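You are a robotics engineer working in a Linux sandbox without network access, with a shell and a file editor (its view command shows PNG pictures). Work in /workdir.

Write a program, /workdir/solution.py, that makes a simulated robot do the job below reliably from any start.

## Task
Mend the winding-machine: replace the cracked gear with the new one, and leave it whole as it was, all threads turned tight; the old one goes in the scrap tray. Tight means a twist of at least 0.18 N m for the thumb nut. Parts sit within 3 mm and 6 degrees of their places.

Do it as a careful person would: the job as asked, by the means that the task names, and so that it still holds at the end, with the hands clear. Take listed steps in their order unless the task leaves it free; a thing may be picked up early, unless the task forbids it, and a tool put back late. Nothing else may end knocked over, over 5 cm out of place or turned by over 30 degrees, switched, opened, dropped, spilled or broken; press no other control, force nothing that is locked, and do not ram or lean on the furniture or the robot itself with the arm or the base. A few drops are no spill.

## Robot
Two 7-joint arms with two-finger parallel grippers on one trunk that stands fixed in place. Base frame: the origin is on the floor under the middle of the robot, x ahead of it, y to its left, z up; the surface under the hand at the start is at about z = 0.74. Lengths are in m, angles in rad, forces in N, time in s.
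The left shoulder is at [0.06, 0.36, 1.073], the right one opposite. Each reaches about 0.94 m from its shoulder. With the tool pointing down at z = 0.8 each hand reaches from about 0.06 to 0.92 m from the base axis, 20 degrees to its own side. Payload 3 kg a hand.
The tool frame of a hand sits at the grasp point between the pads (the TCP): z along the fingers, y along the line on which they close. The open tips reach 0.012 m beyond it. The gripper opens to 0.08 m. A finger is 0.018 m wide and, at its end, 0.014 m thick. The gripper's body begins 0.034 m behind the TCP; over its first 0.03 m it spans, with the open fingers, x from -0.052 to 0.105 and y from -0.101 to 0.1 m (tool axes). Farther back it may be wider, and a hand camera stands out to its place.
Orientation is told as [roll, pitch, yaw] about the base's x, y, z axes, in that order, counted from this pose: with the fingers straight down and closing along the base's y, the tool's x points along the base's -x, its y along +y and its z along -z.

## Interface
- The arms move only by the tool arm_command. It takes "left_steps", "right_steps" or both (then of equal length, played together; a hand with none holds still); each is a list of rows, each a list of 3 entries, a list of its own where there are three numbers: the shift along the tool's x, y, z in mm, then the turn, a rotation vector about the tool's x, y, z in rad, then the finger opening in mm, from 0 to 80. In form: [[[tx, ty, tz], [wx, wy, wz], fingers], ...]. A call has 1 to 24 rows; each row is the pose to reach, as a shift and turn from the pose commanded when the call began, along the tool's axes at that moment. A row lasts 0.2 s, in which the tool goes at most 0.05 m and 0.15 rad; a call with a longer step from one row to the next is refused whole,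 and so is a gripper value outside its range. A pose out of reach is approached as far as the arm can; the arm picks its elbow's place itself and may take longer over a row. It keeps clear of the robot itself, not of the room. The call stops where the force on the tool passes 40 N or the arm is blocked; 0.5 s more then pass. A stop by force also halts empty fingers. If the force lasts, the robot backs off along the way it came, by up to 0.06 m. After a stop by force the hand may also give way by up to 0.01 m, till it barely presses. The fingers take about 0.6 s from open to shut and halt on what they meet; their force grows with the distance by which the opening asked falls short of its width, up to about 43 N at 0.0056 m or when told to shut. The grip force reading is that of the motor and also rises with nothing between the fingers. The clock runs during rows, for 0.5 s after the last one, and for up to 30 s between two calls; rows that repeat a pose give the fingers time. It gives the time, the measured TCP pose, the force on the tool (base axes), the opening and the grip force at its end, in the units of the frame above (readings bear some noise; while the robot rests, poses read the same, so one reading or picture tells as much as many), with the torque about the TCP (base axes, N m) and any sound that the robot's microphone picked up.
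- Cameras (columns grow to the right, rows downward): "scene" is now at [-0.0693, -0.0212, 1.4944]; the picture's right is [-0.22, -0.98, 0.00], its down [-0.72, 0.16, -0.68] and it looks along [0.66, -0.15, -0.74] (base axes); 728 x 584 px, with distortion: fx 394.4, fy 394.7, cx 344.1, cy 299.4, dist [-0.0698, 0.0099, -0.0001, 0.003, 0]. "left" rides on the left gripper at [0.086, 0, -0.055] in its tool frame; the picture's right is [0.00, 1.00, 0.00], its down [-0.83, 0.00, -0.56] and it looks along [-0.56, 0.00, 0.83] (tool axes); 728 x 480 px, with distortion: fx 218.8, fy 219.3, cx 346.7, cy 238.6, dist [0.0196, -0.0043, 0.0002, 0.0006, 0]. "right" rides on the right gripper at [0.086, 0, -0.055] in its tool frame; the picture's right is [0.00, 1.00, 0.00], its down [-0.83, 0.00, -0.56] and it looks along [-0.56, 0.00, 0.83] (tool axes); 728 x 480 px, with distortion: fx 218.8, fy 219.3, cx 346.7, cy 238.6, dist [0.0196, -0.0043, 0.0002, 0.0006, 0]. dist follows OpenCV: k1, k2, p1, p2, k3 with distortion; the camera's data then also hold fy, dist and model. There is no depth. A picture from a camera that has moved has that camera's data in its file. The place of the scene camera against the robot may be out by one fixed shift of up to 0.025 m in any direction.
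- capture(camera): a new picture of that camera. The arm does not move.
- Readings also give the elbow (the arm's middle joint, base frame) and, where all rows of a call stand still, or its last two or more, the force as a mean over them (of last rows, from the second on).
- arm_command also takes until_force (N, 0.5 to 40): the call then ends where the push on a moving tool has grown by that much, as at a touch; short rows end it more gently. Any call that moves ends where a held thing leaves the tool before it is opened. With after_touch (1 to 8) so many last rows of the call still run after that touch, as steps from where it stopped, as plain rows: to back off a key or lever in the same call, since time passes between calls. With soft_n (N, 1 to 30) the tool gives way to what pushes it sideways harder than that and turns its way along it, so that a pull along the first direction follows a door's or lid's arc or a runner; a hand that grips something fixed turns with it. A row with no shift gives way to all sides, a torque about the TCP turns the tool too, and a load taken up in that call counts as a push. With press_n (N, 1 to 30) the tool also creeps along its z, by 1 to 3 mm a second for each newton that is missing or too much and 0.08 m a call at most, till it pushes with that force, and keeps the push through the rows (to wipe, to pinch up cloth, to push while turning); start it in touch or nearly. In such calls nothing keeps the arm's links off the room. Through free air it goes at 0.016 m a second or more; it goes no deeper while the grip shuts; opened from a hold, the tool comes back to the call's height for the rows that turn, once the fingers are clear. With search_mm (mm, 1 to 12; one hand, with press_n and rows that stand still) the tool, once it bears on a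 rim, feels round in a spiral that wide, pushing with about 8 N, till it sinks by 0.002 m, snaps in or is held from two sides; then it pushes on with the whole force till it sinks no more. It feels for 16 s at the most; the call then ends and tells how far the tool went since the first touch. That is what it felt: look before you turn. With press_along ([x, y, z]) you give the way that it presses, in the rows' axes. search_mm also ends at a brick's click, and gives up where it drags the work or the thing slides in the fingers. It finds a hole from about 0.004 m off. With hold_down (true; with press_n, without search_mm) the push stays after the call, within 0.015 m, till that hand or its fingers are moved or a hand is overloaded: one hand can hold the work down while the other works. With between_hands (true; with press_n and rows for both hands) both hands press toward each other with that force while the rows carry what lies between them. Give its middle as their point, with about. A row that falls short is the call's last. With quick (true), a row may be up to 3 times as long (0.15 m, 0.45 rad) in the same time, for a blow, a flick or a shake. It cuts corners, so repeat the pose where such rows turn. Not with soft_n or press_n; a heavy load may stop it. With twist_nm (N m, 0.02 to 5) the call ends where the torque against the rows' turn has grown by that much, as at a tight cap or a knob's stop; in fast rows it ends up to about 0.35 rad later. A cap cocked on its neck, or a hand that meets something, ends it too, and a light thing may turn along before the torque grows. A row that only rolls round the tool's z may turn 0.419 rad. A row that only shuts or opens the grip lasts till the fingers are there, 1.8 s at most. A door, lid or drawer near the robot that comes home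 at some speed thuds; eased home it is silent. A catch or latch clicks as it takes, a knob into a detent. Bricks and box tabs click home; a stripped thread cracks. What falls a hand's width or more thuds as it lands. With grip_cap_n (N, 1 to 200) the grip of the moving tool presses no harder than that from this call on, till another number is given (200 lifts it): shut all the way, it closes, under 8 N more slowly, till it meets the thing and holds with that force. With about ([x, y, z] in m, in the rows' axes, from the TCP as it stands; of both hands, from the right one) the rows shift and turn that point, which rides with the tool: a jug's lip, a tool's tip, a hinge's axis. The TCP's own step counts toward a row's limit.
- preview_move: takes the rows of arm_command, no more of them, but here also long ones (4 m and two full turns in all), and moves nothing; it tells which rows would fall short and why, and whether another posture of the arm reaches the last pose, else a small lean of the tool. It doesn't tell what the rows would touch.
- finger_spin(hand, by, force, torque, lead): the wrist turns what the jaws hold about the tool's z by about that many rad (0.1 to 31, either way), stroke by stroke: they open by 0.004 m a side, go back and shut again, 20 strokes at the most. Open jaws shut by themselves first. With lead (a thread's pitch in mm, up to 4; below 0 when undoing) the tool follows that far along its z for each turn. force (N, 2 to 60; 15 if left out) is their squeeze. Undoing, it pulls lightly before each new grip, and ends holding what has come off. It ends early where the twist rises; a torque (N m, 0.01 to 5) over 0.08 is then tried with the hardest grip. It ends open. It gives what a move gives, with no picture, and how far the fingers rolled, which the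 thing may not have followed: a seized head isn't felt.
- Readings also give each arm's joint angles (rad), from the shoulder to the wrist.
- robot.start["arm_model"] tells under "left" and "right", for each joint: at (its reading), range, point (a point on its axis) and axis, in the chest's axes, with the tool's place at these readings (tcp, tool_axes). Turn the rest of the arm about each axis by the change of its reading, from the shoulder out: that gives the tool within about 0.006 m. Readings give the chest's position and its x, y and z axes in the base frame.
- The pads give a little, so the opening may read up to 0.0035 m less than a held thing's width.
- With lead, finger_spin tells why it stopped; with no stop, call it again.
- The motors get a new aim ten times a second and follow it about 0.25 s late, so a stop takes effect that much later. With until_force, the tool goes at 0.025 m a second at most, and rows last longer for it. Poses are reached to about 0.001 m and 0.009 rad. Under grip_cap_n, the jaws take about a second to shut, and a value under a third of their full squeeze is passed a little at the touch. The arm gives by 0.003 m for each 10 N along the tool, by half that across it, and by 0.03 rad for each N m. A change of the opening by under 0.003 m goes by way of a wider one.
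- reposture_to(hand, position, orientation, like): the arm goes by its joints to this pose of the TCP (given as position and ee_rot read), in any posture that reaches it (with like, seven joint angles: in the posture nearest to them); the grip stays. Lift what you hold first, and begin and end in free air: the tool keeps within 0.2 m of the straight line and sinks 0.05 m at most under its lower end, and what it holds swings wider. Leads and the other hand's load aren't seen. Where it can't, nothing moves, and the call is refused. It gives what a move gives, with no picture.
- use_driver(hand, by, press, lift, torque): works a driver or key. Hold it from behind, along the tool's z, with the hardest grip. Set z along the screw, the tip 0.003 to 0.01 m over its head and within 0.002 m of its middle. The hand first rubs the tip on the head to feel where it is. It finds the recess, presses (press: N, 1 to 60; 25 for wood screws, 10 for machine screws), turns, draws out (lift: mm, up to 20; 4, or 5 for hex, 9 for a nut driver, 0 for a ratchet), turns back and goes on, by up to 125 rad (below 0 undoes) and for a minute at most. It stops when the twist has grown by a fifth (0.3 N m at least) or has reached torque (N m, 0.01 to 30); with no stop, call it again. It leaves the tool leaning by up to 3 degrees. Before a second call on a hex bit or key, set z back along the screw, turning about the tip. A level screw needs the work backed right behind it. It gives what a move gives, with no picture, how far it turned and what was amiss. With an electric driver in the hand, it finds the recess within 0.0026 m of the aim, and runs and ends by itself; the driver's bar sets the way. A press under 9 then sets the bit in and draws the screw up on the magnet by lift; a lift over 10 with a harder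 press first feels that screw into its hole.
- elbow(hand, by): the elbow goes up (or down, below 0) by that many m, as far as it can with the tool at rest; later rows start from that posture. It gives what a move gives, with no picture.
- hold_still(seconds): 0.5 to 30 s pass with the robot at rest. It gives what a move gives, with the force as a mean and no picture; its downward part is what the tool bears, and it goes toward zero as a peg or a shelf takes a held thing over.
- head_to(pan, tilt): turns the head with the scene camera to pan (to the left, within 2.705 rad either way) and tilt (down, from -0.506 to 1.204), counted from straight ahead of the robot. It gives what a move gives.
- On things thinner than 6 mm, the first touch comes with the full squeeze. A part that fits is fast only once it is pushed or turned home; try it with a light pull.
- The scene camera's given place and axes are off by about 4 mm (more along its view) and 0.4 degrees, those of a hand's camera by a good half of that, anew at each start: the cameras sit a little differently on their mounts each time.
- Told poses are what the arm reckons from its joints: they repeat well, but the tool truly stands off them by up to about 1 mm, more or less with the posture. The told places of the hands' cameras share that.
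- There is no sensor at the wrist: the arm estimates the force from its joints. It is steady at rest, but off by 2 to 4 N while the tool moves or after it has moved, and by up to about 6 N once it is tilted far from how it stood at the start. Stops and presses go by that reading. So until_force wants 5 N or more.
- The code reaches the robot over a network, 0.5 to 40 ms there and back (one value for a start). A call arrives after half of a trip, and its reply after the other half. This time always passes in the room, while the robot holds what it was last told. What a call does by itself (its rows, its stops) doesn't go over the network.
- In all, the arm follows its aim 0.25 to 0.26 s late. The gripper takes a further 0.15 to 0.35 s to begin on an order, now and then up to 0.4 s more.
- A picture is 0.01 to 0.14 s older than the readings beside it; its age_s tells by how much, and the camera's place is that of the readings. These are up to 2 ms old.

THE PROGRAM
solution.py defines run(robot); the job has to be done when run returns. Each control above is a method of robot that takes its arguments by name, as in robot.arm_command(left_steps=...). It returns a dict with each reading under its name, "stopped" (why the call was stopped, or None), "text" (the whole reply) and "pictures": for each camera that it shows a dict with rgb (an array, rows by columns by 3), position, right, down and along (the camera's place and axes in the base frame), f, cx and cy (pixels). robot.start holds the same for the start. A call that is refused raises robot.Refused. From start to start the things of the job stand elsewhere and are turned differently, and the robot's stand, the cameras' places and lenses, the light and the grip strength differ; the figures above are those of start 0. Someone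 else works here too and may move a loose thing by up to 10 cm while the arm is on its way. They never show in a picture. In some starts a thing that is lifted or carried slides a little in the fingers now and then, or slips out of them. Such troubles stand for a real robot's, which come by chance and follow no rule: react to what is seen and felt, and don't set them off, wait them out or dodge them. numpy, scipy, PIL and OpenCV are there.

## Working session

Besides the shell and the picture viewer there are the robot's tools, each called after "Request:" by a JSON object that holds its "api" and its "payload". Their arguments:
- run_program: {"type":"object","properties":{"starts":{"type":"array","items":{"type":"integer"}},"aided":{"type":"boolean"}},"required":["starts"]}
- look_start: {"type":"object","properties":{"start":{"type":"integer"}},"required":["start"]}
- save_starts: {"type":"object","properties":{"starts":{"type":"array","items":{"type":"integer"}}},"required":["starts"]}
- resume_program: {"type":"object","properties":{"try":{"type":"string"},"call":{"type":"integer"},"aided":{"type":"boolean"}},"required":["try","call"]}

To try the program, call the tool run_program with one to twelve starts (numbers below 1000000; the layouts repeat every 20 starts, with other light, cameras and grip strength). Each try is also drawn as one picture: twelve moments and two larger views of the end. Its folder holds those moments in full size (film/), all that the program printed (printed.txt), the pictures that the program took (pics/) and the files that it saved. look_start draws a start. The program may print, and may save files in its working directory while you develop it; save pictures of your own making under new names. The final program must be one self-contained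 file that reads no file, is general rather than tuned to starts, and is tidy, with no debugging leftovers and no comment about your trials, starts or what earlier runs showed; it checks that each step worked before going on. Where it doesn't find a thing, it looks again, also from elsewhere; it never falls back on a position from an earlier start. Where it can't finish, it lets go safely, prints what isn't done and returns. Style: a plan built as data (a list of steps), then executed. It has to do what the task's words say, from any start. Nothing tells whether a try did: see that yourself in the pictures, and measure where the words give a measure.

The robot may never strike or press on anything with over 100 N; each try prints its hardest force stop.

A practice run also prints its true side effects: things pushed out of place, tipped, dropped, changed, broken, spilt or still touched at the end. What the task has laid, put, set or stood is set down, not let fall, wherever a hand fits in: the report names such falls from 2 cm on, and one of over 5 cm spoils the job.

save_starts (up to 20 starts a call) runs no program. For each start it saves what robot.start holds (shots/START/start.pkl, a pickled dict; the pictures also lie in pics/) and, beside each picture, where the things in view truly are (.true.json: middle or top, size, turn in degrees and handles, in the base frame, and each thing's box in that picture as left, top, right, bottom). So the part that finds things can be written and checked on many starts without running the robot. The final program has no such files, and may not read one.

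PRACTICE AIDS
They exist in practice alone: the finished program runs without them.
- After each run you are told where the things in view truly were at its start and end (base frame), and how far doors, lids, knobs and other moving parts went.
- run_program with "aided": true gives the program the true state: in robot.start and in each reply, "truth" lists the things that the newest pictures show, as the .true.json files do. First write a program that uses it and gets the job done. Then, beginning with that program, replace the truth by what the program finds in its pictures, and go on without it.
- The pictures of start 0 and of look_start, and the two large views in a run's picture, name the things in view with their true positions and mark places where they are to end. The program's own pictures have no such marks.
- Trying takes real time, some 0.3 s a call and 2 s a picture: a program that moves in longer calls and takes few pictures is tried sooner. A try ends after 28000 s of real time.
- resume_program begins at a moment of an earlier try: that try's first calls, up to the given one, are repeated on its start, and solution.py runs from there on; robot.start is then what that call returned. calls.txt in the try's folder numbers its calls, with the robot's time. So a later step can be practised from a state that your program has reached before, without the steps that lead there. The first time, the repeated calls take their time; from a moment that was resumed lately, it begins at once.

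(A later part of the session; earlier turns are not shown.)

Request:
{"api": "run_program", "payload": {"starts": [140,141,142,143,144,145,147,149,150,153,155,158], "aided": true}}

```text
start 140: the program ran to its end; ended at 992 s after 602 calls; force stops 0; side effects: none; picture: runs/018_start140/film.png
truly, at the start (base frame, m): pinion middle [0.585, -0.193, 0.786], turned -75.0 degrees; gear middle [0.586, -0.483, 0.768], turned 34.0 degrees; gear bridge middle [0.585, -0.15, 0.787], turned -90.0 degrees; crank middle [0.571, -0.112, 0.813], turned 150.0 degrees; winding cone middle [0.585, -0.193, 0.834], turned -75.0 degrees; axle cap middle [0.585, -0.12, 0.811], turned -90.0 degrees; thumb nut middle [0.585, -0.05, 0.799], turned -90.0 degrees; thumb nut middle [0.585, -0.25, 0.799], turned -90.0 degrees; cracked gear middle [0.588, -0.12, 0.786], turned -90.0 degrees; scrap tray top [0.61, 0.185, 0.755], turned -90.0 degrees; scrap tray middle [0.61, 0.185, 0.761], turned -90.0 degrees; winder base middle [0.585, -0.15, 0.782], turned -90.0 degrees; project board middle [0.545, -0.15, 0.745], turned -90.0 degrees; winder leaflet middle [0.842, -0.149, 0.873], turned -87.0 degrees
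truly, at the end (base frame, m): pinion middle [0.585, -0.192, 0.786], turned -75.0 degrees; gear middle [0.585, -0.12, 0.786], turned 30.0 degrees; gear bridge middle [0.585, -0.149, 0.787], turned -90.0 degrees; crank middle [0.427, 0.01, 0.771], turned 150.0 degrees; winding cone middle [0.449, -0.315, 0.792], turned -75.0 degrees; axle cap middle [0.417, -0.119, 0.757], turned -90.0 degrees; thumb nut middle [0.496, -0.003, 0.759], turned -138.0 degrees; thumb nut middle [0.416, -0.19, 0.759], turned -114.0 degrees; cracked gear middle [0.614, 0.186, 0.772], turned -90.0 degrees; scrap tray top [0.61, 0.185, 0.755], turned -90.0 degrees
take off bridge: the bridge is not in the fingers
scrap cracked gear: the cracked gear is not in the fingers
fit new gear: the new gear is not in the fingers
fit bridge: the bridge is not in the fingers
fit bridge: the bridge leaves no room for the hand
The winder is mended.

start 141: the program ran to its end; ended at 925 s after 590 calls; force stops 0; side effects: none; picture: runs/018_start141/film.png
truly, at the start (base frame, m): pinion middle [0.535, -0.143, 0.786], turned -75.0 degrees; gear middle [0.481, -0.346, 0.768], turned -9.0 degrees; gear bridge middle [0.535, -0.1, 0.787], turned -90.0 degrees; crank middle [0.521, -0.062, 0.813], turned 150.0 degrees; winding cone middle [0.535, -0.143, 0.834], turned -75.0 degrees; axle cap middle [0.535, -0.07, 0.811], turned -90.0 degrees; thumb nut middle [0.535, 0.0, 0.799], turned -90.0 degrees; thumb nut middle [0.535, -0.2, 0.799], turned -90.0 degrees; cracked gear middle [0.538, -0.07, 0.786], turned -90.0 degrees; scrap tray top [0.56, 0.235, 0.755], turned -90.0 degrees; scrap tray middle [0.56, 0.235, 0.761], turned -90.0 degrees; winder base middle [0.535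, -0.1, 0.782], turned -90.0 degrees; winder leaflet middle [0.795, -0.115, 0.873], turned -94.0 degrees; project board middle [0.495, -0.1, 0.745], turned -90.0 degrees; yellow t-shirt middle [0.673, -0.671, 0.772], its own corners (two of the hem, then the upper outer ends) [[0.594, -0.676, 0.741], [0.666, -0.667, 0.741], [0.722, -0.769, 0.741], [0.618, -0.594, 0.741]], the middle of its top edge [0.757, -0.693, 0.745], 20% lying open
truly, at the end (base frame, m): pinion middle [0.534, -0.144, 0.786], turned -65.0 degrees; gear middle [0.534, -0.07, 0.786], turned -92.0 degrees; gear bridge middle [0.534, -0.1, 0.787], turned -90.0 degrees; crank middle [0.52, -0.062, 0.813], turned 149.0 degrees; winding cone middle [0.534, -0.143, 0.834], turned -65.0 degrees; axle cap middle [0.534, -0.071, 0.811], turned -90.0 degrees; thumb nut middle [0.534, -0.001, 0.799], turned -173.0 degrees; thumb nut middle [0.533, -0.201, 0.799], turned -161.0 degrees; cracked gear middle [0.564, 0.235, 0.772], turned -90.0 degrees; scrap tray top [0.56, 0.235, 0.755], turned -90.0 degrees; yellow t-shirt middle [0.673, -0.671, 0.772], its own corners (two of the hem, then the upper outer ends) [[0.594, -0.676, 0.741], [0.666, -0.667, 0.741], [0.722, -0.769, 0.741], [0.618, -0.594, 0.741]], the middle of its top edge [0.757, -0.693, 0.745], 20% lying open
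The winder is mended.

start 142: the program ran to its end; ended at 836 s after 592 calls; force stops 0; side effects: none; picture: runs/018_start142/film.png
truly, at the start (base frame, m): pinion middle [0.585, -0.193, 0.786], turned -75.0 degrees; gear middle [0.557, -0.431, 0.768], turned -151.0 degrees; gear bridge middle [0.585, -0.15, 0.787], turned -90.0 degrees; crank middle [0.571, -0.112, 0.813], turned 150.0 degrees; winding cone middle [0.585, -0.193, 0.834], turned -75.0 degrees; axle cap middle [0.585, -0.12, 0.811], turned -90.0 degrees; thumb nut middle [0.585, -0.05, 0.799], turned -90.0 degrees; thumb nut middle [0.585, -0.25, 0.799], turned -90.0 degrees; cracked gear middle [0.588, -0.12, 0.786], turned -90.0 degrees; scrap tray top [0.61, 0.185, 0.755], turned -90.0 degrees; scrap tray middle [0.61, 0.185, 0.761], turned -90.0 degrees; winder base middle [0.585, -0.15, 0.782], turned -90.0 degrees; project board middle [0.545, -0.15, 0.745], turned -90.0 degrees; winder leaflet middle [0.865, -0.087, 0.873], turned -101.0 degrees
truly, at the end (base frame, m): pinion middle [0.584, -0.193, 0.786], turned -72.0 degrees; gear middle [0.584, -0.12, 0.786], turned -150.0 degrees; gear bridge middle [0.584, -0.15, 0.787], turned -90.0 degrees; crank middle [0.57, -0.112, 0.813], turned 150.0 degrees; winding cone middle [0.584, -0.193, 0.834], turned -66.0 degrees; axle cap middle [0.584, -0.12, 0.811], turned -90.0 degrees; thumb nut middle [0.585, -0.05, 0.799], turned -165.0 degrees; thumb nut middle [0.583, -0.25, 0.799], turned -144.0 degrees; cracked gear middle [0.614, 0.186, 0.772], turned -91.0 degrees; scrap tray top [0.61, 0.185, 0.755], turned -90.0 degrees
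The winder is mended.

start 143: the program ran to its end; ended at 887 s after 554 calls; force stops 0; side effects: none; picture: runs/018_start143/film.png
truly, at the start (base frame, m): pinion middle [0.635, -0.293, 0.786], turned -75.0 degrees; gear middle [0.639, -0.571, 0.768], turned 121.0 degrees; gear bridge middle [0.635, -0.25, 0.787], turned -90.0 degrees; crank middle [0.621, -0.212, 0.813], turned 150.0 degrees; winding cone middle [0.635, -0.293, 0.834], turned -75.0 degrees; axle cap middle [0.635, -0.22, 0.811], turned -90.0 degrees; thumb nut middle [0.635, -0.15, 0.799], turned -90.0 degrees; thumb nut middle [0.635, -0.35, 0.799], turned -90.0 degrees; cracked gear middle [0.638, -0.22, 0.786], turned -90.0 degrees; scrap tray top [0.66, 0.085, 0.755], turned -90.0 degrees; winder base middle [0.635, -0.25, 0.782], turned -90.0 degrees; project board middle [0.595, -0.25, 0.745], turned -90.0 degrees; scrap tray middle [0.66, 0.085, 0.761], turned -90.0 degrees
truly, at the end (base frame, m): pinion middle [0.635, -0.292, 0.786], turned -75.0 degrees; gear middle [0.635, -0.219, 0.786], turned 149.0 degrees; gear bridge middle [0.634, -0.249, 0.787], turned -90.0 degrees; crank middle [0.477, -0.09, 0.771], turned 150.0 degrees; winding cone middle [0.499, -0.415, 0.792], turned -75.0 degrees; axle cap middle [0.466, -0.218, 0.757], turned -89.0 degrees; thumb nut middle [0.542, -0.102, 0.759], turned -124.0 degrees; thumb nut middle [0.467, -0.291, 0.759], turned -102.0 degrees; cracked gear middle [0.658, 0.085, 0.772], turned 90.0 degrees; scrap tray top [0.66, 0.085, 0.755], turned -90.0 degrees
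take off bridge: the bridge is not in the fingers
take off bridge: the bridge leaves no room for the hand
scrap cracked gear: the cracked gear is not in the fingers
fit new gear: the new gear is not in the fingers
fit bridge: the bridge is not in the fingers
The winder is mended.

start 144: the program ran to its end; ended at 1170 s after 685 calls; force stops 1, the hardest at 40 N; side effects: none; picture: runs/018_start144/film.png
truly, at the start (base frame, m): pinion middle [0.485, -0.193, 0.786], turned -75.0 degrees; gear middle [0.441, -0.372, 0.768], turned -19.0 degrees; gear bridge middle [0.485, -0.15, 0.787], turned -90.0 degrees; crank middle [0.471, -0.112, 0.813], turned 150.0 degrees; winding cone middle [0.485, -0.193, 0.834], turned -75.0 degrees; axle cap middle [0.485, -0.12, 0.811], turned -90.0 degrees; thumb nut middle [0.485, -0.05, 0.799], turned -90.0 degrees; thumb nut middle [0.485, -0.25, 0.799], turned -90.0 degrees; cracked gear middle [0.488, -0.12, 0.786], turned -90.0 degrees; scrap tray top [0.51, 0.185, 0.755], turned -90.0 degrees; winder base middle [0.485, -0.15, 0.782], turned -90.0 degrees; project board middle [0.445, -0.15, 0.745], turned -90.0 degrees; scrap tray middle [0.51, 0.185, 0.761], turned -90.0 degrees; winder leaflet middle [0.779, -0.142, 0.873], turned -86.0 degrees
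truly, at the end (base frame, m): pinion middle [0.485, -0.193, 0.786], turned -74.0 degrees; gear middle [0.485, -0.12, 0.786], turned -91.0 degrees; gear bridge middle [0.484, -0.149, 0.787], turned -90.0 degrees; crank middle [0.326, 0.011, 0.771], turned 149.0 degrees; winding cone middle [0.349, -0.314, 0.792], turned -76.0 degrees; axle cap middle [0.316, -0.119, 0.757], turned -90.0 degrees; thumb nut middle [0.393, -0.003, 0.759], turned -81.0 degrees; thumb nut middle [0.316, -0.19, 0.759], turned -82.0 degrees; cracked gear middle [0.51, 0.183, 0.772], turned 150.0 degrees; scrap tray top [0.51, 0.185, 0.755], turned -90.0 degrees; yellow t-shirt middle [0.623, -0.721, 0.772], its own corners (two of the hem, then the upper outer ends) [[0.544, -0.726, 0.741], [0.616, -0.717, 0.741], [0.672, -0.819, 0.741], [0.568, -0.644, 0.741]], the middle of its top edge [0.707, -0.743, 0.745], 20% lying open
take off bridge: the bridge is not in the fingers
take off bridge: the bridge is not in the fingers
scrap cracked gear: the cracked gear is not in the fingers
fit new gear: the new gear is not in the fingers
fit bridge: the bridge is not in the fingers
The winder is mended.

start 145: the program ran to its end; ended at 827 s after 604 calls; force stops 0; side effects: none; picture: runs/018_start145/film.png
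truly, at the start (base frame, m): pinion middle [0.535, -0.243, 0.786], turned -75.0 degrees; gear middle [0.589, -0.434, 0.768], turned -61.0 degrees; gear bridge middle [0.535, -0.2, 0.787], turned -90.0 degrees; crank middle [0.521, -0.162, 0.813], turned 150.0 degrees; winding cone middle [0.535, -0.243, 0.834], turned -75.0 degrees; axle cap middle [0.535, -0.17, 0.811], turned -90.0 degrees; thumb nut middle [0.535, -0.1, 0.799], turned -90.0 degrees; thumb nut middle [0.535, -0.3, 0.799], turned -90.0 degrees; cracked gear middle [0.538, -0.17, 0.786], turned -90.0 degrees; scrap tray top [0.56, 0.135, 0.755], turned -90.0 degrees; scrap tray middle [0.56, 0.135, 0.761], turned -90.0 degrees; winder base middle [0.535, -0.2, 0.782], turned -90.0 degrees; project board middle [0.495, -0.2, 0.745], turned -90.0 degrees
truly, at the end (base frame, m): pinion middle [0.535, -0.243, 0.786], turned -74.0 degrees; gear middle [0.535, -0.17, 0.786], turned -91.0 degrees; gear bridge middle [0.535, -0.201, 0.787], turned -89.0 degrees; crank middle [0.521, -0.162, 0.813], turned 149.0 degrees; winding cone middle [0.535, -0.243, 0.834], turned -80.0 degrees; axle cap middle [0.535, -0.17, 0.811], turned -90.0 degrees; thumb nut middle [0.535, -0.1, 0.799], turned -175.0 degrees; thumb nut middle [0.536, -0.3, 0.799], turned -144.0 degrees; cracked gear middle [0.564, 0.136, 0.772], turned -90.0 degrees; scrap tray top [0.56, 0.135, 0.755], turned -90.0 degrees
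scrap cracked gear: the cracked gear is not in the fingers
The winder is mended.

start 147: the program ran to its end; ended at 1401 s after 904 calls; force stops 0; side effects: cone winder nut is still touched; picture: runs/018_start147/film.png
truly, at the start (base frame, m): pinion middle [0.685, -0.193, 0.786], turned -75.0 degrees; gear middle [0.771, -0.483, 0.768], turned -104.0 degrees; gear bridge middle [0.685, -0.15, 0.787], turned -90.0 degrees; crank middle [0.671, -0.112, 0.813], turned 150.0 degrees; winding cone middle [0.685, -0.193, 0.834], turned -75.0 degrees; axle cap middle [0.685, -0.12, 0.811], turned -90.0 degrees; thumb nut middle [0.685, -0.05, 0.799], turned -90.0 degrees; thumb nut middle [0.685, -0.25, 0.799], turned -90.0 degrees; cracked gear middle [0.688, -0.12, 0.786], turned -90.0 degrees; scrap tray top [0.71, 0.185, 0.755], turned -90.0 degrees; scrap tray middle [0.71, 0.185, 0.761], turned -90.0 degrees; project board middle [0.645, -0.15, 0.745], turned -90.0 degrees; winder base middle [0.685, -0.15, 0.782], turned -90.0 degrees; winder leaflet middle [0.939, -0.051, 0.873], turned -93.0 degrees
truly, at the end (base frame, m): pinion middle [0.685, -0.193, 0.786], turned -44.0 degrees; gear middle [0.685, -0.121, 0.786], turned -101.0 degrees; gear bridge middle [0.685, -0.15, 0.787], turned -90.0 degrees; crank middle [0.526, 0.009, 0.771], turned 151.0 degrees; winding cone middle [0.55, -0.316, 0.792], turned -75.0 degrees; axle cap middle [0.516, -0.116, 0.757], turned -90.0 degrees; thumb nut middle [0.592, 0.0, 0.759], turned -123.0 degrees; thumb nut middle [0.685, -0.251, 0.802], turned -75.0 degrees; cracked gear middle [0.713, 0.185, 0.772], turned -90.0 degrees; scrap tray top [0.71, 0.185, 0.755], turned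 -90.0 degrees; winder base middle [0.685, -0.151, 0.782], turned -90.0 degrees; project board middle [0.645, -0.15, 0.745], turned -90.0 degrees; winder leaflet middle [0.939, -0.051, 0.873], turned -93.0 degrees; scrap tray middle [0.71, 0.185, 0.761], turned -90.0 degrees
fit bridge: the bridge leaves no room for the hand
fit bridge: the bridge will not stand
fit bridge: the bridge does not go onto its seat
fit bridge: the bridge leaves no room for the hand
fit bridge: the bridge is not in the fingers
dev time limit

start 149: the program ran to its end; ended at 1400 s after 817 calls; force stops 1, the hardest at 40 N; side effects: none; picture: runs/018_start149/film.png
truly, at the start (base frame, m): pinion middle [0.585, -0.093, 0.786], turned -75.0 degrees; gear middle [0.574, -0.324, 0.768], turned -45.0 degrees; gear bridge middle [0.585, -0.05, 0.787], turned -90.0 degrees; crank middle [0.571, -0.012, 0.813], turned 150.0 degrees; winding cone middle [0.585, -0.093, 0.834], turned -75.0 degrees; axle cap middle [0.585, -0.02, 0.811], turned -90.0 degrees; thumb nut middle [0.585, 0.05, 0.799], turned -90.0 degrees; thumb nut middle [0.585, -0.15, 0.799], turned -90.0 degrees; cracked gear middle [0.588, -0.02, 0.786], turned -90.0 degrees; scrap tray top [0.61, 0.285, 0.755], turned -90.0 degrees; scrap tray middle [0.61, 0.285, 0.761], turned -90.0 degrees; winder base middle [0.585, -0.05, 0.782], turned -90.0 degrees; project board middle [0.545, -0.05, 0.745], turned -90.0 degrees; winder leaflet middle [0.88, -0.072, 0.873], turned -89.0 degrees; yellow t-shirt middle [0.723, -0.621, 0.772], its own corners (two of the hem, then the upper outer ends) [[0.644, -0.625, 0.741], [0.716, -0.617, 0.741], [0.772, -0.719, 0.741], [0.668, -0.544, 0.741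]], the middle of its top edge [0.807, -0.643, 0.745], 20% lying open
truly, at the end (base frame, m): pinion middle [0.585, -0.093, 0.786], turned -75.0 degrees; gear middle [0.585, -0.02, 0.786], turned -90.0 degrees; gear bridge middle [0.512, -0.279, 0.755], turned 0.0 degrees; crank middle [0.419, 0.118, 0.771], turned 172.0 degrees; winding cone middle [0.449, -0.215, 0.792], turned -75.0 degrees; axle cap middle [0.416, -0.019, 0.757], turned -90.0 degrees; thumb nut middle [0.496, 0.097, 0.759], turned -140.0 degrees; thumb nut middle [0.417, -0.091, 0.759], turned -126.0 degrees; cracked gear middle [0.608, 0.285, 0.772], turned 90.0 degrees; scrap tray top [0.61, 0.285, 0.755], turned -90.0 degrees; project board middle [0.545, -0.05, 0.745], turned -90.0 degrees; winder base middle [0.585, -0.05, 0.782], turned -90.0 degrees; yellow t-shirt middle [0.723, -0.621, 0.772], its own corners (two of the hem, then the upper outer ends) [[0.644, -0.625, 0.741], [0.716, -0.617, 0.741], [0.772, -0.719, 0.741], [0.668, -0.544, 0.741]], the middle of its top edge [0.807, -0.643, 0.745], 20% lying open; winder leaflet middle [0.88, -0.072, 0.873], turned -89.0 degrees
take off bridge: the bridge is not in the fingers
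scrap cracked gear: the cracked gear is not in the fingers
fit new gear: the new gear is not in the fingers
fit bridge: the bridge is not in the fingers
fit bridge: the bridge will not stand
dev time limit

start 150: the program ran to its end; ended at 1082 s after 1135 calls; force stops 0; side effects: none; picture: runs/018_start150/film.png
truly, at the start (base frame, m): pinion middle [0.485, -0.143, 0.786], turned -75.0 degrees; gear middle [0.472, -0.368, 0.768], turned -81.0 degrees; gear bridge middle [0.485, -0.1, 0.787], turned -90.0 degrees; crank middle [0.471, -0.062, 0.813], turned 150.0 degrees; winding cone middle [0.485, -0.143, 0.834], turned -75.0 degrees; axle cap middle [0.485, -0.07, 0.811], turned -90.0 degrees; thumb nut middle [0.485, 0.0, 0.799], turned -90.0 degrees; thumb nut middle [0.485, -0.2, 0.799], turned -90.0 degrees; cracked gear middle [0.488, -0.07, 0.786], turned -90.0 degrees; scrap tray top [0.51, 0.235, 0.755], turned -90.0 degrees; scrap tray middle [0.51, 0.235, 0.761], turned -90.0 degrees; winder base middle [0.485, -0.1, 0.782], turned -90.0 degrees; project board middle [0.445, -0.1, 0.745], turned -90.0 degrees; winder leaflet middle [0.767, -0.176, 0.873], turned -94.0 degrees
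truly, at the end (base frame, m): pinion middle [0.485, -0.142, 0.786], turned -75.0 degrees; gear middle [0.485, -0.069, 0.786], turned -150.0 degrees; gear bridge middle [0.484, -0.1, 0.787], turned -90.0 degrees; crank middle [0.327, 0.059, 0.771], turned 150.0 degrees; winding cone middle [0.348, -0.266, 0.792], turned -75.0 degrees; axle cap middle [0.318, -0.069, 0.757], turned -90.0 degrees; thumb nut middle [0.392, 0.047, 0.759], turned -150.0 degrees; thumb nut middle [0.317, -0.142, 0.759], turned -121.0 degrees; cracked gear middle [0.514, 0.236, 0.772], turned -90.0 degrees; scrap tray top [0.51, 0.235, 0.755], turned -90.0 degrees; yellow t-shirt middle [0.623, -0.671, 0.772], its own corners (two of the hem, then the upper outer ends) [[0.544, -0.675, 0.741], [0.616, -0.667, 0.741], [0.672, -0.769, 0.741], [0.568, -0.594, 0.741]], the middle of its top edge [0.707, -0.693, 0.745], 20% lying open
take off bridge: the bridge is not in the fingers
scrap cracked gear: the cracked gear leaves no room for the hand
scrap cracked gear: the cracked gear is not in the fingers
fit new gear: the new gear is not in the fingers
fit bridge: the bridge is not in the fingers
The winder is mended.

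start 153: the program ran to its end; ended at 1058 s after 636 calls; force stops 0; side effects: none; picture: runs/018_start153/film.png
truly, at the start (base frame, m): pinion middle [0.685, -0.093, 0.786], turned -75.0 degrees; gear middle [0.682, -0.276, 0.768], turned -152.0 degrees; gear bridge middle [0.685, -0.05, 0.787], turned -90.0 degrees; crank middle [0.671, -0.012, 0.813], turned 150.0 degrees; winding cone middle [0.685, -0.093, 0.834], turned -75.0 degrees; axle cap middle [0.685, -0.02, 0.811], turned -90.0 degrees; thumb nut middle [0.685, 0.05, 0.799], turned -90.0 degrees; thumb nut middle [0.685, -0.15, 0.799], turned -90.0 degrees; cracked gear middle [0.688, -0.02, 0.786], turned -90.0 degrees; scrap tray top [0.71, 0.285, 0.755], turned -90.0 degrees; scrap tray middle [0.71, 0.285, 0.761], turned -90.0 degrees; winder base middle [0.685, -0.05, 0.782], turned -90.0 degrees; project board middle [0.645, -0.05, 0.745], turned -90.0 degrees
truly, at the end (base frame, m): pinion middle [0.685, -0.093, 0.786], turned -75.0 degrees; gear middle [0.684, -0.02, 0.786], turned 90.0 degrees; gear bridge middle [0.684, -0.049, 0.787], turned -90.0 degrees; crank middle [0.525, 0.111, 0.771], turned 150.0 degrees; winding cone middle [0.55, -0.214, 0.792], turned -75.0 degrees; axle cap middle [0.518, -0.018, 0.757], turned -91.0 degrees; thumb nut middle [0.591, 0.098, 0.759], turned -130.0 degrees; thumb nut middle [0.516, -0.091, 0.759], turned -119.0 degrees; cracked gear middle [0.712, 0.284, 0.772], turned -90.0 degrees; scrap tray top [0.71, 0.285, 0.755], turned -90.0 degrees
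take off bridge: the bridge is not in the fingers
scrap cracked gear: the cracked gear is not in the fingers
fit new gear: the new gear is not in the fingers
fit bridge: the bridge is not in the fingers
The winder is mended.

start 155: the program ran to its end; ended at 1401 s after 814 calls; force stops 1, the hardest at 40 N; side effects: none; picture: runs/018_start155/film.png
truly, at the start (base frame, m): pinion middle [0.635, -0.293, 0.786], turned -75.0 degrees; gear middle [0.565, -0.461, 0.768], turned -103.0 degrees; gear bridge middle [0.635, -0.25, 0.787], turned -90.0 degrees; crank middle [0.621, -0.212, 0.813], turned 150.0 degrees; winding cone middle [0.635, -0.293, 0.834], turned -75.0 degrees; axle cap middle [0.635, -0.22, 0.811], turned -90.0 degrees; thumb nut middle [0.635, -0.15, 0.799], turned -90.0 degrees; thumb nut middle [0.635, -0.35, 0.799], turned -90.0 degrees; cracked gear middle [0.638, -0.22, 0.786], turned -90.0 degrees; scrap tray top [0.66, 0.085, 0.755], turned -90.0 degrees; scrap tray middle [0.66, 0.085, 0.761], turned -90.0 degrees; project board middle [0.595, -0.25, 0.745], turned -90.0 degrees; winder base middle [0.635, -0.25, 0.782], turned -90.0 degrees
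truly, at the end (base frame, m): pinion middle [0.635, -0.293, 0.786], turned -75.0 degrees; gear middle [0.635, -0.22, 0.787], turned -90.0 degrees; gear bridge middle [0.565, -0.251, 0.767], turned -90.0 degrees; crank middle [0.474, -0.091, 0.771], turned 137.0 degrees; winding cone middle [0.492, -0.415, 0.792], turned -75.0 degrees; axle cap middle [0.468, -0.219, 0.757], turned -90.0 degrees; thumb nut middle [0.512, -0.1, 0.759], turned 25.0 degrees; thumb nut middle [0.466, -0.291, 0.759], turned -102.0 degrees; cracked gear middle [0.658, 0.086, 0.772], turned 90.0 degrees; scrap tray top [0.66, 0.085, 0.755], turned -90.0 degrees; project board middle [0.595, -0.25, 0.745], turned -90.0 degrees; winder base middle [0.635, -0.25, 0.782], turned -90.0 degrees; winder leaflet middle [0.923, -0.307, 0.873], turned -81.0 degrees; scrap tray middle [0.66, 0.085, 0.761], turned -90.0 degrees
take off bridge: the bridge is not in the fingers
scrap cracked gear: the cracked gear is not in the fingers
scrap cracked gear: the cracked gear is not in the fingers
fit new gear: the new gear is not in the fingers
fit bridge: the bridge is not in the fingers
fit bridge: the bridge will not stand
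dev time limit

start 158: the program ran to its end; ended at 922 s after 547 calls; force stops 0; side effects: none; picture: runs/018_start158/film.png
truly, at the start (base frame, m): pinion middle [0.635, -0.193, 0.786], turned -75.0 degrees; gear middle [0.651, -0.441, 0.768], turned 152.0 degrees; gear bridge middle [0.635, -0.15, 0.787], turned -90.0 degrees; crank middle [0.621, -0.112, 0.813], turned 150.0 degrees; winding cone middle [0.635, -0.193, 0.834], turned -75.0 degrees; axle cap middle [0.635, -0.12, 0.811], turned -90.0 degrees; thumb nut middle [0.635, -0.05, 0.799], turned -90.0 degrees; thumb nut middle [0.635, -0.25, 0.799], turned -90.0 degrees; cracked gear middle [0.638, -0.12, 0.786], turned -90.0 degrees; scrap tray top [0.66, 0.185, 0.755], turned -90.0 degrees; scrap tray middle [0.66, 0.185, 0.761], turned -90.0 degrees; winder base middle [0.635, -0.15, 0.782], turned -90.0 degrees; project board middle [0.595, -0.15, 0.745], turned -90.0 degrees
truly, at the end (base frame, m): pinion middle [0.635, -0.193, 0.786], turned -77.0 degrees; gear middle [0.635, -0.12, 0.786], turned 151.0 degrees; gear bridge middle [0.635, -0.15, 0.787], turned -90.0 degrees; crank middle [0.476, 0.01, 0.771], turned 150.0 degrees; winding cone middle [0.499, -0.315, 0.792], turned -75.0 degrees; axle cap middle [0.467, -0.119, 0.757], turned -90.0 degrees; thumb nut middle [0.543, -0.003, 0.759], turned -131.0 degrees; thumb nut middle [0.468, -0.191, 0.759], turned -112.0 degrees; cracked gear middle [0.658, 0.185, 0.772], turned 90.0 degrees; scrap tray top [0.66, 0.185, 0.755], turned -90.0 degrees
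take off bridge: the bridge is not in the fingers
scrap cracked gear: the cracked gear is not in the fingers
scrap cracked gear: the cracked gear is not in the fingers
fit new gear: the new gear is not in the fingers
fit bridge: the bridge is not in the fingers
The winder is mended.
```

```bash
cd /workdir; ls; ls dev dev/old; wc -l src/*.py; cp -r src dev/old/src_018; ls -d */ ; ls tries 2>/dev/null | tail -15
```

```text
build.sh
dev
log.txt
pics
runs
shots
solution.py
src
start0
v
dev:
ba.py
base.py
cal_cam.pkl
cal_told.pkl
colours.py
e1.py
e2.py
e3.py
e4.py
e5.py
e6.py
e7.py
e8.py
ed.py
events.py
log.py
mont.py
nutphase.py
old
rec.sh
shapes0.py
sum.sh
t1.py
t10.py
t11.py
t12.py
t13.py
t14.py
t15.py
t16.py
t17.py
t18.py
t19.py
t2.py
t20.py
t3.py
t4.py
t5.py
t6.py
t7.py
t8.py
t9.py
v2.py
v3.py
v4.py
vt.py
x1.py
x2.py
x3.py
x3a.py
x4.py
x4a.py

dev/old:
a_head.py
c_vision.py
src_013
src_016
src_017
  114 src/a_head.py
  202 src/b_parts.py
  310 src/c_vision.py
  283 src/d_hand.py
  343 src/e_bench.py
  377 src/f_job.py
 1629 total
dev/
pics/
runs/
shots/
src/
start0/
v/
```

```bash
cd /workdir; cat src/a_head.py src/b_parts.py
```

```text
"""Mend the cone winder: strip it down to the cracked gear, swap that gear, build it up again.

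PLAN, at the end of this file, lists the steps. Each step looks at what it is about to handle,
does its work, and checks the outcome; a step that went wrong is tried again from what is seen.

Frames are 4x4 matrices in the robot's base frame, all with z up in their usual attitude.
A part's frame lies on its axis at its foot. The winder's lies under the middle of its plate,
y along the bridge. A hand's lies at the TCP, y along the closing line, x away from its camera.
"""
import copy
from dataclasses import dataclass
from functools import cached_property, lru_cache
from itertools import product

import cv2
import numpy as np
from scipy.ndimage import uniform_filter
from scipy.spatial import ConvexHull, cKDTree
from scipy.spatial.transform import Rotation

MM = 0.001
DEG = np.pi / 180
TURN = 2 * np.pi


class Setback(Exception):
    """Something did not go as expected; the step may be tried again."""


class Cornered(Setback):
    """A fallen part lies where the fingers cannot get at it for now."""


def astray(thing, words):
    """A setback after which it is not known where, or how, the thing lies."""
    thing.astray = True
    return Setback(f"the {thing.name} {words}")


# ---------------------------------------------------------------- geometry

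inverse = np.linalg.inv
norm = np.linalg.norm


def pose(x=0.0, y=0.0, z=0.0, yaw=0.0, pitch=0.0, roll=0.0):
    result = np.eye(4)
    result[:3, :3] = Rotation.from_euler("xyz", [roll, pitch, yaw]).as_matrix()
    result[:3, 3] = x, y, z
    return result


def placed(frame, points):
    return np.asarray(points, float) @ frame[:3, :3].T + frame[:3, 3]


def nudged(frame, shift=(0, 0, 0), turn=(0, 0, 0)):
    """The frame shifted along the base's axes and turned about them at its own origin."""
    result = frame.copy()
    result[:3, :3] = Rotation.from_rotvec(turn).as_matrix() @ frame[:3, :3]
    result[:3, 3] += shift
    return result


def raised(frame, height):
    return nudged(frame, (0, 0, height))


def turned(frame, yaw):
    return nudged(frame, turn=(0, 0, yaw))


def all_round(frame, step):
    """The frame turned about its own z by each multiple of the step."""
    return [frame @ pose(yaw=k * step) for k in range(round(TURN / step))]


def turned_up(direction):
    """The frame, turned as little as can be, in which this direction points up."""
    axis = np.cross(direction, (0, 0, 1))
    return nudged(np.eye(4), turn=axis / (norm(axis) + 1e-12) * np.arctan2(norm(axis), direction[2]))


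def levelled(frame):
    return pose(*frame[:3, 3], yaw_of(frame))


def gap(start, end):
    """Shift and turn, in the base's axes, that take one frame to the other."""
    turn = Rotation.from_matrix(end[:3, :3] @ start[:3, :3].T).as_rotvec()
    return end[:3, 3] - start[:3, 3], turn


def apart(a, b):
    """Level distance between two frames."""
    return norm(a[:2, 3] - b[:2, 3])


def above(a, b):
    return a[2, 3] - b[2, 3]


def yaw_of(frame):
    return np.arctan2(-frame[0, 1], frame[1, 1])


def tilt_of(frame):
    return np.arccos(np.clip(frame[2, 2], -1, 1))


def wrapped(angle, period=TURN):
    return (angle + period / 2) % period - period / 2


# ---------------------------------------------------------------- the things of the job
# A shape is a list of convex pieces, each given by its corners. Sizes here are written in mm.

def lathe(*profile, sides=24, x=0.0, y=0.0, phase=0.0):
    """A turned piece from (radius, height) pairs."""
    angles = phase + np.arange(sides) * TURN / sides
    return np.array([(x + r * np.cos(a), y + r * np.sin(a), z) for r, z in profile for a in angles]) * MM


def block(x, y, z, rounding=0.0):
    low, high = np.array([x, y, z], float).T
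    arc = np.linspace(0, TURN / 4, 4 if rounding else 1)
    ball = np.array([(np.cos(a) * np.cos(b), np.sin(a) * np.cos(b), np.sin(b)) for a in arc for b in arc])
    corner = (high - low) / 2 + (ball - 1) * rounding
    sides = [(i, j, k) for i in (-1, 1) for j in (-1, 1) for k in (-1, 1)]
    return np.concatenate([(low + high) / 2 + corner * side for side in sides]) * MM


def toothed(count, root, flank, heights):
    """A wheel; flank holds the (radius, half width) pairs of one tooth."""
    tooth = np.array([(r, side * half, z) for r, half in flank for side in (-1, 1) for z in heights]) * MM
    disc = lathe(*[(root, z) for z in heights], sides=2 * count)
    return [disc] + [placed(pose(yaw=k * TURN / count), tooth) for k in range(count)]


def filled(shape, spacing=3 * MM):
    """Points all through a shape."""
    points = list(shape)
    for piece in shape:
        axes = [np.linspace(a, b, 2 + int((b - a) / spacing)) for a, b in zip(piece.min(0), piece.max(0))]
        spots = np.stack(np.meshgrid(*axes), -1).reshape(-1, 3)
        faces = ConvexHull(piece).equations
        points.append(spots[(spots @ faces[:, :3].T + faces[:, 3]).max(1) < 0.5 * MM])
    return np.concatenate(points)


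def hull_corners(points):
    return points[ConvexHull(points).vertices]


def across(width, x=0.0, y=0.0, z=0.0, step=10 * DEG, roll=0.0):
    """Ways to pinch a thing at a point: its width there, and frames with y along the closing line."""
    return [(width * MM, frame) for frame in all_round(pose(x * MM, y * MM, z * MM, roll=roll), step)]


def through(bottom, top, x=0.0, y=0.0):
    """Ways to pinch it by its lower and upper faces."""
    return across(top - bottom, x, y, (bottom + top) / 2, 180 * DEG, 90 * DEG)


MAT, PURPLE, GREEN, RED, ORANGE, LIGHT, DARK = range(7)
NOT_MAT = (PURPLE, GREEN, RED, ORANGE, LIGHT, DARK)
BRIGHTER, DARKER, UNLIKE = "brighter", "darker", "unlike"
ANY = 15 * DEG  # between the directions that are tried where any would do
HEX_PROBES = (0, 5, -5, 10, -10, 15, -15, 20, -20, 25, -25, 30)


@dataclass
class Mark:
    """An outline that can be matched in a picture."""
    shape: list
    look: object       # its colours, or how it differs from what is around it
    behind: list = ()  # a shape of the same thing that may cover it
    side: int = 0      # 1 if it shows only from over the thing's top, -1 only from under its foot


@dataclass(eq=False)
class Kind:
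    """What a thing looks like, and how it is held and seated."""
    solid: list
    colours: tuple
    marks: list
    fallen: list = ()       # marks that serve however it lies
    pinches: list = ()      # where it can be picked up however it lies
    sure: float = 0.6       # share of its outlines that must fit for it to count as seen
    period: float = 0.0     # turn after which its outline looks the same; 0 if it is round
    grip: float = 0.0       # height of the TCP over its foot
    width: float = 0.0      # between the pads
    opening: float = 0.0    # of the fingers as they come and go
    grip_turn: float = ANY  # between two directions from which it can be held
    seat_turn: float = ANY  # between two directions in which it fits its seat
    entry: float = 0.0      # height over its seat at which it is free of the winder
    push: float = 7.0       # N that seat it or draw it off
    proud: float = 5 * MM   # height over its seat beyond which that push has not brought it in
    probes: tuple = (0, 0)  # turns, in degrees, at which it is offered to its seat
    taper: float = 0.0      # length along its axis in which its width shrinks by one
    squeeze: float = 200.0  # N that the grip may press with
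    lean: float = 0.0       # pitch in which it comes to rest

    @cached_property
    def points(self):
        return filled(self.solid)

    @cached_property
    def height(self):
        return self.points[:, 2].max()

    @cached_property
    def middle(self):
        return self.points.mean(0)

    @cached_property
    def corners(self):
        return hull_corners(np.concatenate(self.solid))

    @cached_property
    def size(self):
        return np.ptp(self.points, axis=0).max()

    def resting(self, x=0.0, y=0.0, z=0.0, yaw=0.0):
        """Its frame as it stands on a level surface."""
        sunk = placed(pose(pitch=self.lean), self.points)[:, 2].min()
        return pose(x, y, z - min(sunk, 0), yaw, self.lean)


AXLE_Y, PINION_Y, STUD_Y = 30.0, -42.6, 100.0
THREAD_PITCH, THREAD_LENGTH = 1 * MM, 6 * MM
PLATE_TOP, PLATE_LENGTH = 16 * MM, 250 * MM
# Turns of the pinion for one of the gear, and how pinion and crank stand when the gear's yaw is 0.
RATIO, PINION_PHASE, CRANK_PHASE = -3, 15 * DEG, -30 * DEG

PLATE = [block((-65.2, 65.2), (-125.3, 125.3), (2.3, 16.2), rounding=4.8)]
PINS = [lathe((3, 16), (3, 62), y=AXLE_Y)] + [lathe((7, 16), (7, 32), (3, 52), y=y) for y in (-STUD_Y, STUD_Y)]
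WINDER = Kind(PLATE + PINS, (PURPLE,), [Mark(PLATE, (PURPLE,))], sure=0.7, period=180 * DEG)

TRAY_BODY = [np.concatenate([lathe((10, 1), (12, 19), x=x, y=y) for x in (-68.3, 68.3) for y in (-63, 63)])]
TRAY_WALLS = ([block(x, (-75, 75), (0, 20)) for x in ((-80, -75), (75, 80))]
              + [block((-80, 80), y, (0, 20)) for y in ((-75, -70), (70, 75))])
TRAY = Kind(TRAY_WALLS + [block((-78, 78), (-73, 73), (2, 4))], (LIGHT, DARK),
            [Mark(TRAY_BODY, (LIGHT, DARK)), Mark(TRAY_BODY, UNLIKE)], sure=0.58, period=180 * DEG)
TRAY_FLOOR = 4 * MM

HEX_TOP = lathe((8.1, 35), sides=6)
HUB = [lathe((9.6, 0), (9.6, 24)), lathe((8.1, 24), (8.1, 35), sides=6)]
HUB_BORE = Mark([lathe((3.3, 35))], DARKER)
PINION_TEETH = toothed(12, 14.5, [(13.5, 2.0), (17.5, 1.9), (20.6, 0.7)], (0.5, 8.4))
PINION = Kind([lathe((20.6, 0), (20.6, 9))] + HUB, (LIGHT,), [Mark(PINION_TEETH + HUB, (LIGHT, DARK))],
              sure=0.45, period=30 * DEG)


def gear_kind(colour, sure):
    flank = [(49, 2.7), (53.5, 1.95), (56.3, 0.65)]
    marks = [Mark(toothed(36, 50.15, flank, (1, 9.1)), (colour, DARK)),
             Mark(toothed(36, 50.15, flank, (9.1,)), BRIGHTER, side=1)]
    return Kind([lathe((56.3, 0), (56.3, 9))] + HUB, (colour,), marks, fallen=marks, pinches=across(19, z=22),
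                sure=sure, period=10 * DEG, grip=38 * MM, width=14 * MM, opening=36 * MM, grip_turn=60 * DEG,
                seat_turn=60 * DEG, entry=44 * MM, probes=(0, 2.5, -2.5, 5))


NEW_GEAR, CRACKED_GEAR = gear_kind(LIGHT, sure=0.45), gear_kind(ORANGE, sure=0.4)


def bridge_face(z, side):
    face = [block((-116.1, 116.1), (-18.1, 18.1), (z, z))]
    holes = [lathe((r, z), x=x) for r, x in ((10.1, AXLE_Y), (10.1, PINION_Y), (3.6, STUD_Y), (3.6, -STUD_Y))]
    ends = Mark(face, (LIGHT,), [block((-106, 106), (-20, 20), (z, z))], side)
    return [Mark(face, (LIGHT,), side=side), ends, Mark(holes, UNLIKE, side=side)]


BRIDGE_BODY = [block((-116, 116), (-18, 18), (0, 8))]
BRIDGE_FLIP = pose(z=8 * MM, roll=180 * DEG)
BRIDGE_PINCHES = [across(36, x, 0, 4, 180 * DEG) + through(0, 8, x, -14) + through(0, 8, x, 14)
                  for x in (0, -18, -70, 70)]
BRIDGE = Kind(BRIDGE_BODY, (LIGHT,), bridge_face(7.9, 1),
              fallen=[Mark(BRIDGE_BODY, (LIGHT, DARK)), bridge_face(7.9, 1)[2], bridge_face(0.1, -1)[2]],
              pinches=sum(BRIDGE_PINCHES, []), period=TURN, grip=13.5 * MM, width=36 * MM, opening=50 * MM,
              grip_turn=180 * DEG, seat_turn=TURN, entry=30 * MM)

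NUT_KNOB, NUT_COLLAR = [lathe((12.9, 5.4), (13.2, 14.5), (11.9, 16))], [lathe((5.6, 0), (5.6, 5.4))]
NUT_MARKS = [Mark(NUT_KNOB, DARKER), Mark([lathe((5.55, 16.2))], BRIGHTER, side=1),
             Mark([lathe((3.1, 16.1))], DARKER, side=1)]
NUT = Kind(NUT_KNOB + NUT_COLLAR, (DARK, LIGHT, ORANGE), NUT_MARKS,
           fallen=NUT_MARKS + [Mark(NUT_COLLAR, (ORANGE,), NUT_KNOB), Mark(NUT_COLLAR, (ORANGE,), side=-1),
                               Mark([lathe((3.1, 0))], DARKER, side=-1)],
           pinches=across(25.2, z=8.5) + across(25.2, z=12.5) + through(0, 16), grip=15 * MM, width=25.2 * MM,
           opening=36 * MM, entry=12 * MM, proud=9 * MM, squeeze=38.0)

CRANK_ARM = block((-42.3, 0), (-7.3, 7.3), (2.9, 12), rounding=1.5)
CRANK_HANDLE = [lathe((6.8, 12.4), (8, 15.4), (8, 36.6), (7.2, 38.6), (4.8, 40.3), x=-34.6)]
CRANK_BODY = [lathe((14.2, 0), (14.2, 11)), CRANK_ARM]
CRANK_PINCHES = (across(28, z=5.5, step=180 * DEG) + across(16, x=-34.6, z=24) + across(16, x=-34.6, z=34)
                 + through(0, 11, y=7) + through(0, 11, y=-7))
CRANK = Kind(CRANK_BODY + CRANK_HANDLE, (DARK, LIGHT, ORANGE),
             [Mark(CRANK_HANDLE, UNLIKE), Mark([lathe((14.2, 9.8)), CRANK_ARM], DARKER, CRANK_HANDLE),
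              Mark([lathe((8.3, 11.1), sides=6, phase=90 * DEG)], UNLIKE, CRANK_HANDLE)],
             fallen=[Mark(CRANK_HANDLE, UNLIKE), Mark(CRANK_HANDLE, (ORANGE,)), Mark(CRANK_BODY, DARKER, CRANK_HANDLE)],
             pinches=CRANK_PINCHES, period=TURN, grip=13.5 * MM, width=28 * MM, opening=44 * MM,
             grip_turn=180 * DEG, seat_turn=TURN, entry=20 * MM, probes=HEX_PROBES, lean=-4 * DEG)

CAP_BODY = [lathe((8.9, 0.1), (8.85, 11.6), (8.5, 12.3))]
CAP_MARKS = [Mark(CAP_BODY, (RED,)), Mark([lathe((3, 0))], DARKER, side=-1)]
CAP = Kind(CAP_BODY, (RED,), CAP_MARKS, fallen=CAP_MARKS,
           pinches=across(17.2, z=3) + across(17.2, z=6) + across(17.2, z=9) + through(0, 12.3),
           sure=0.55, grip=14.5 * MM, width=17.2 * MM, opening=36 * MM, entry=8 * MM, push=16.0, proud=4 * MM)

CONE_BODY = [lathe((21.9, 0), (21.9, 13.6)), lathe((17.8, 10), (13.6, 76), (13, 79.5), (11.7, 81.2))]
CONE_MARKS = [Mark(CONE_BODY, (GREEN,))]
CONE = Kind(CONE_BODY, (GREEN,), CONE_MARKS, fallen=CONE_MARKS, pinches=across(28.4, z=71) + across(30, z=57) + across(33.4, z=32),
            sure=0.55, grip=57 * MM, width=30 * MM, opening=50 * MM, seat_turn=60 * DEG, entry=11 * MM,
            probes=HEX_PROBES, taper=7.7)
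```

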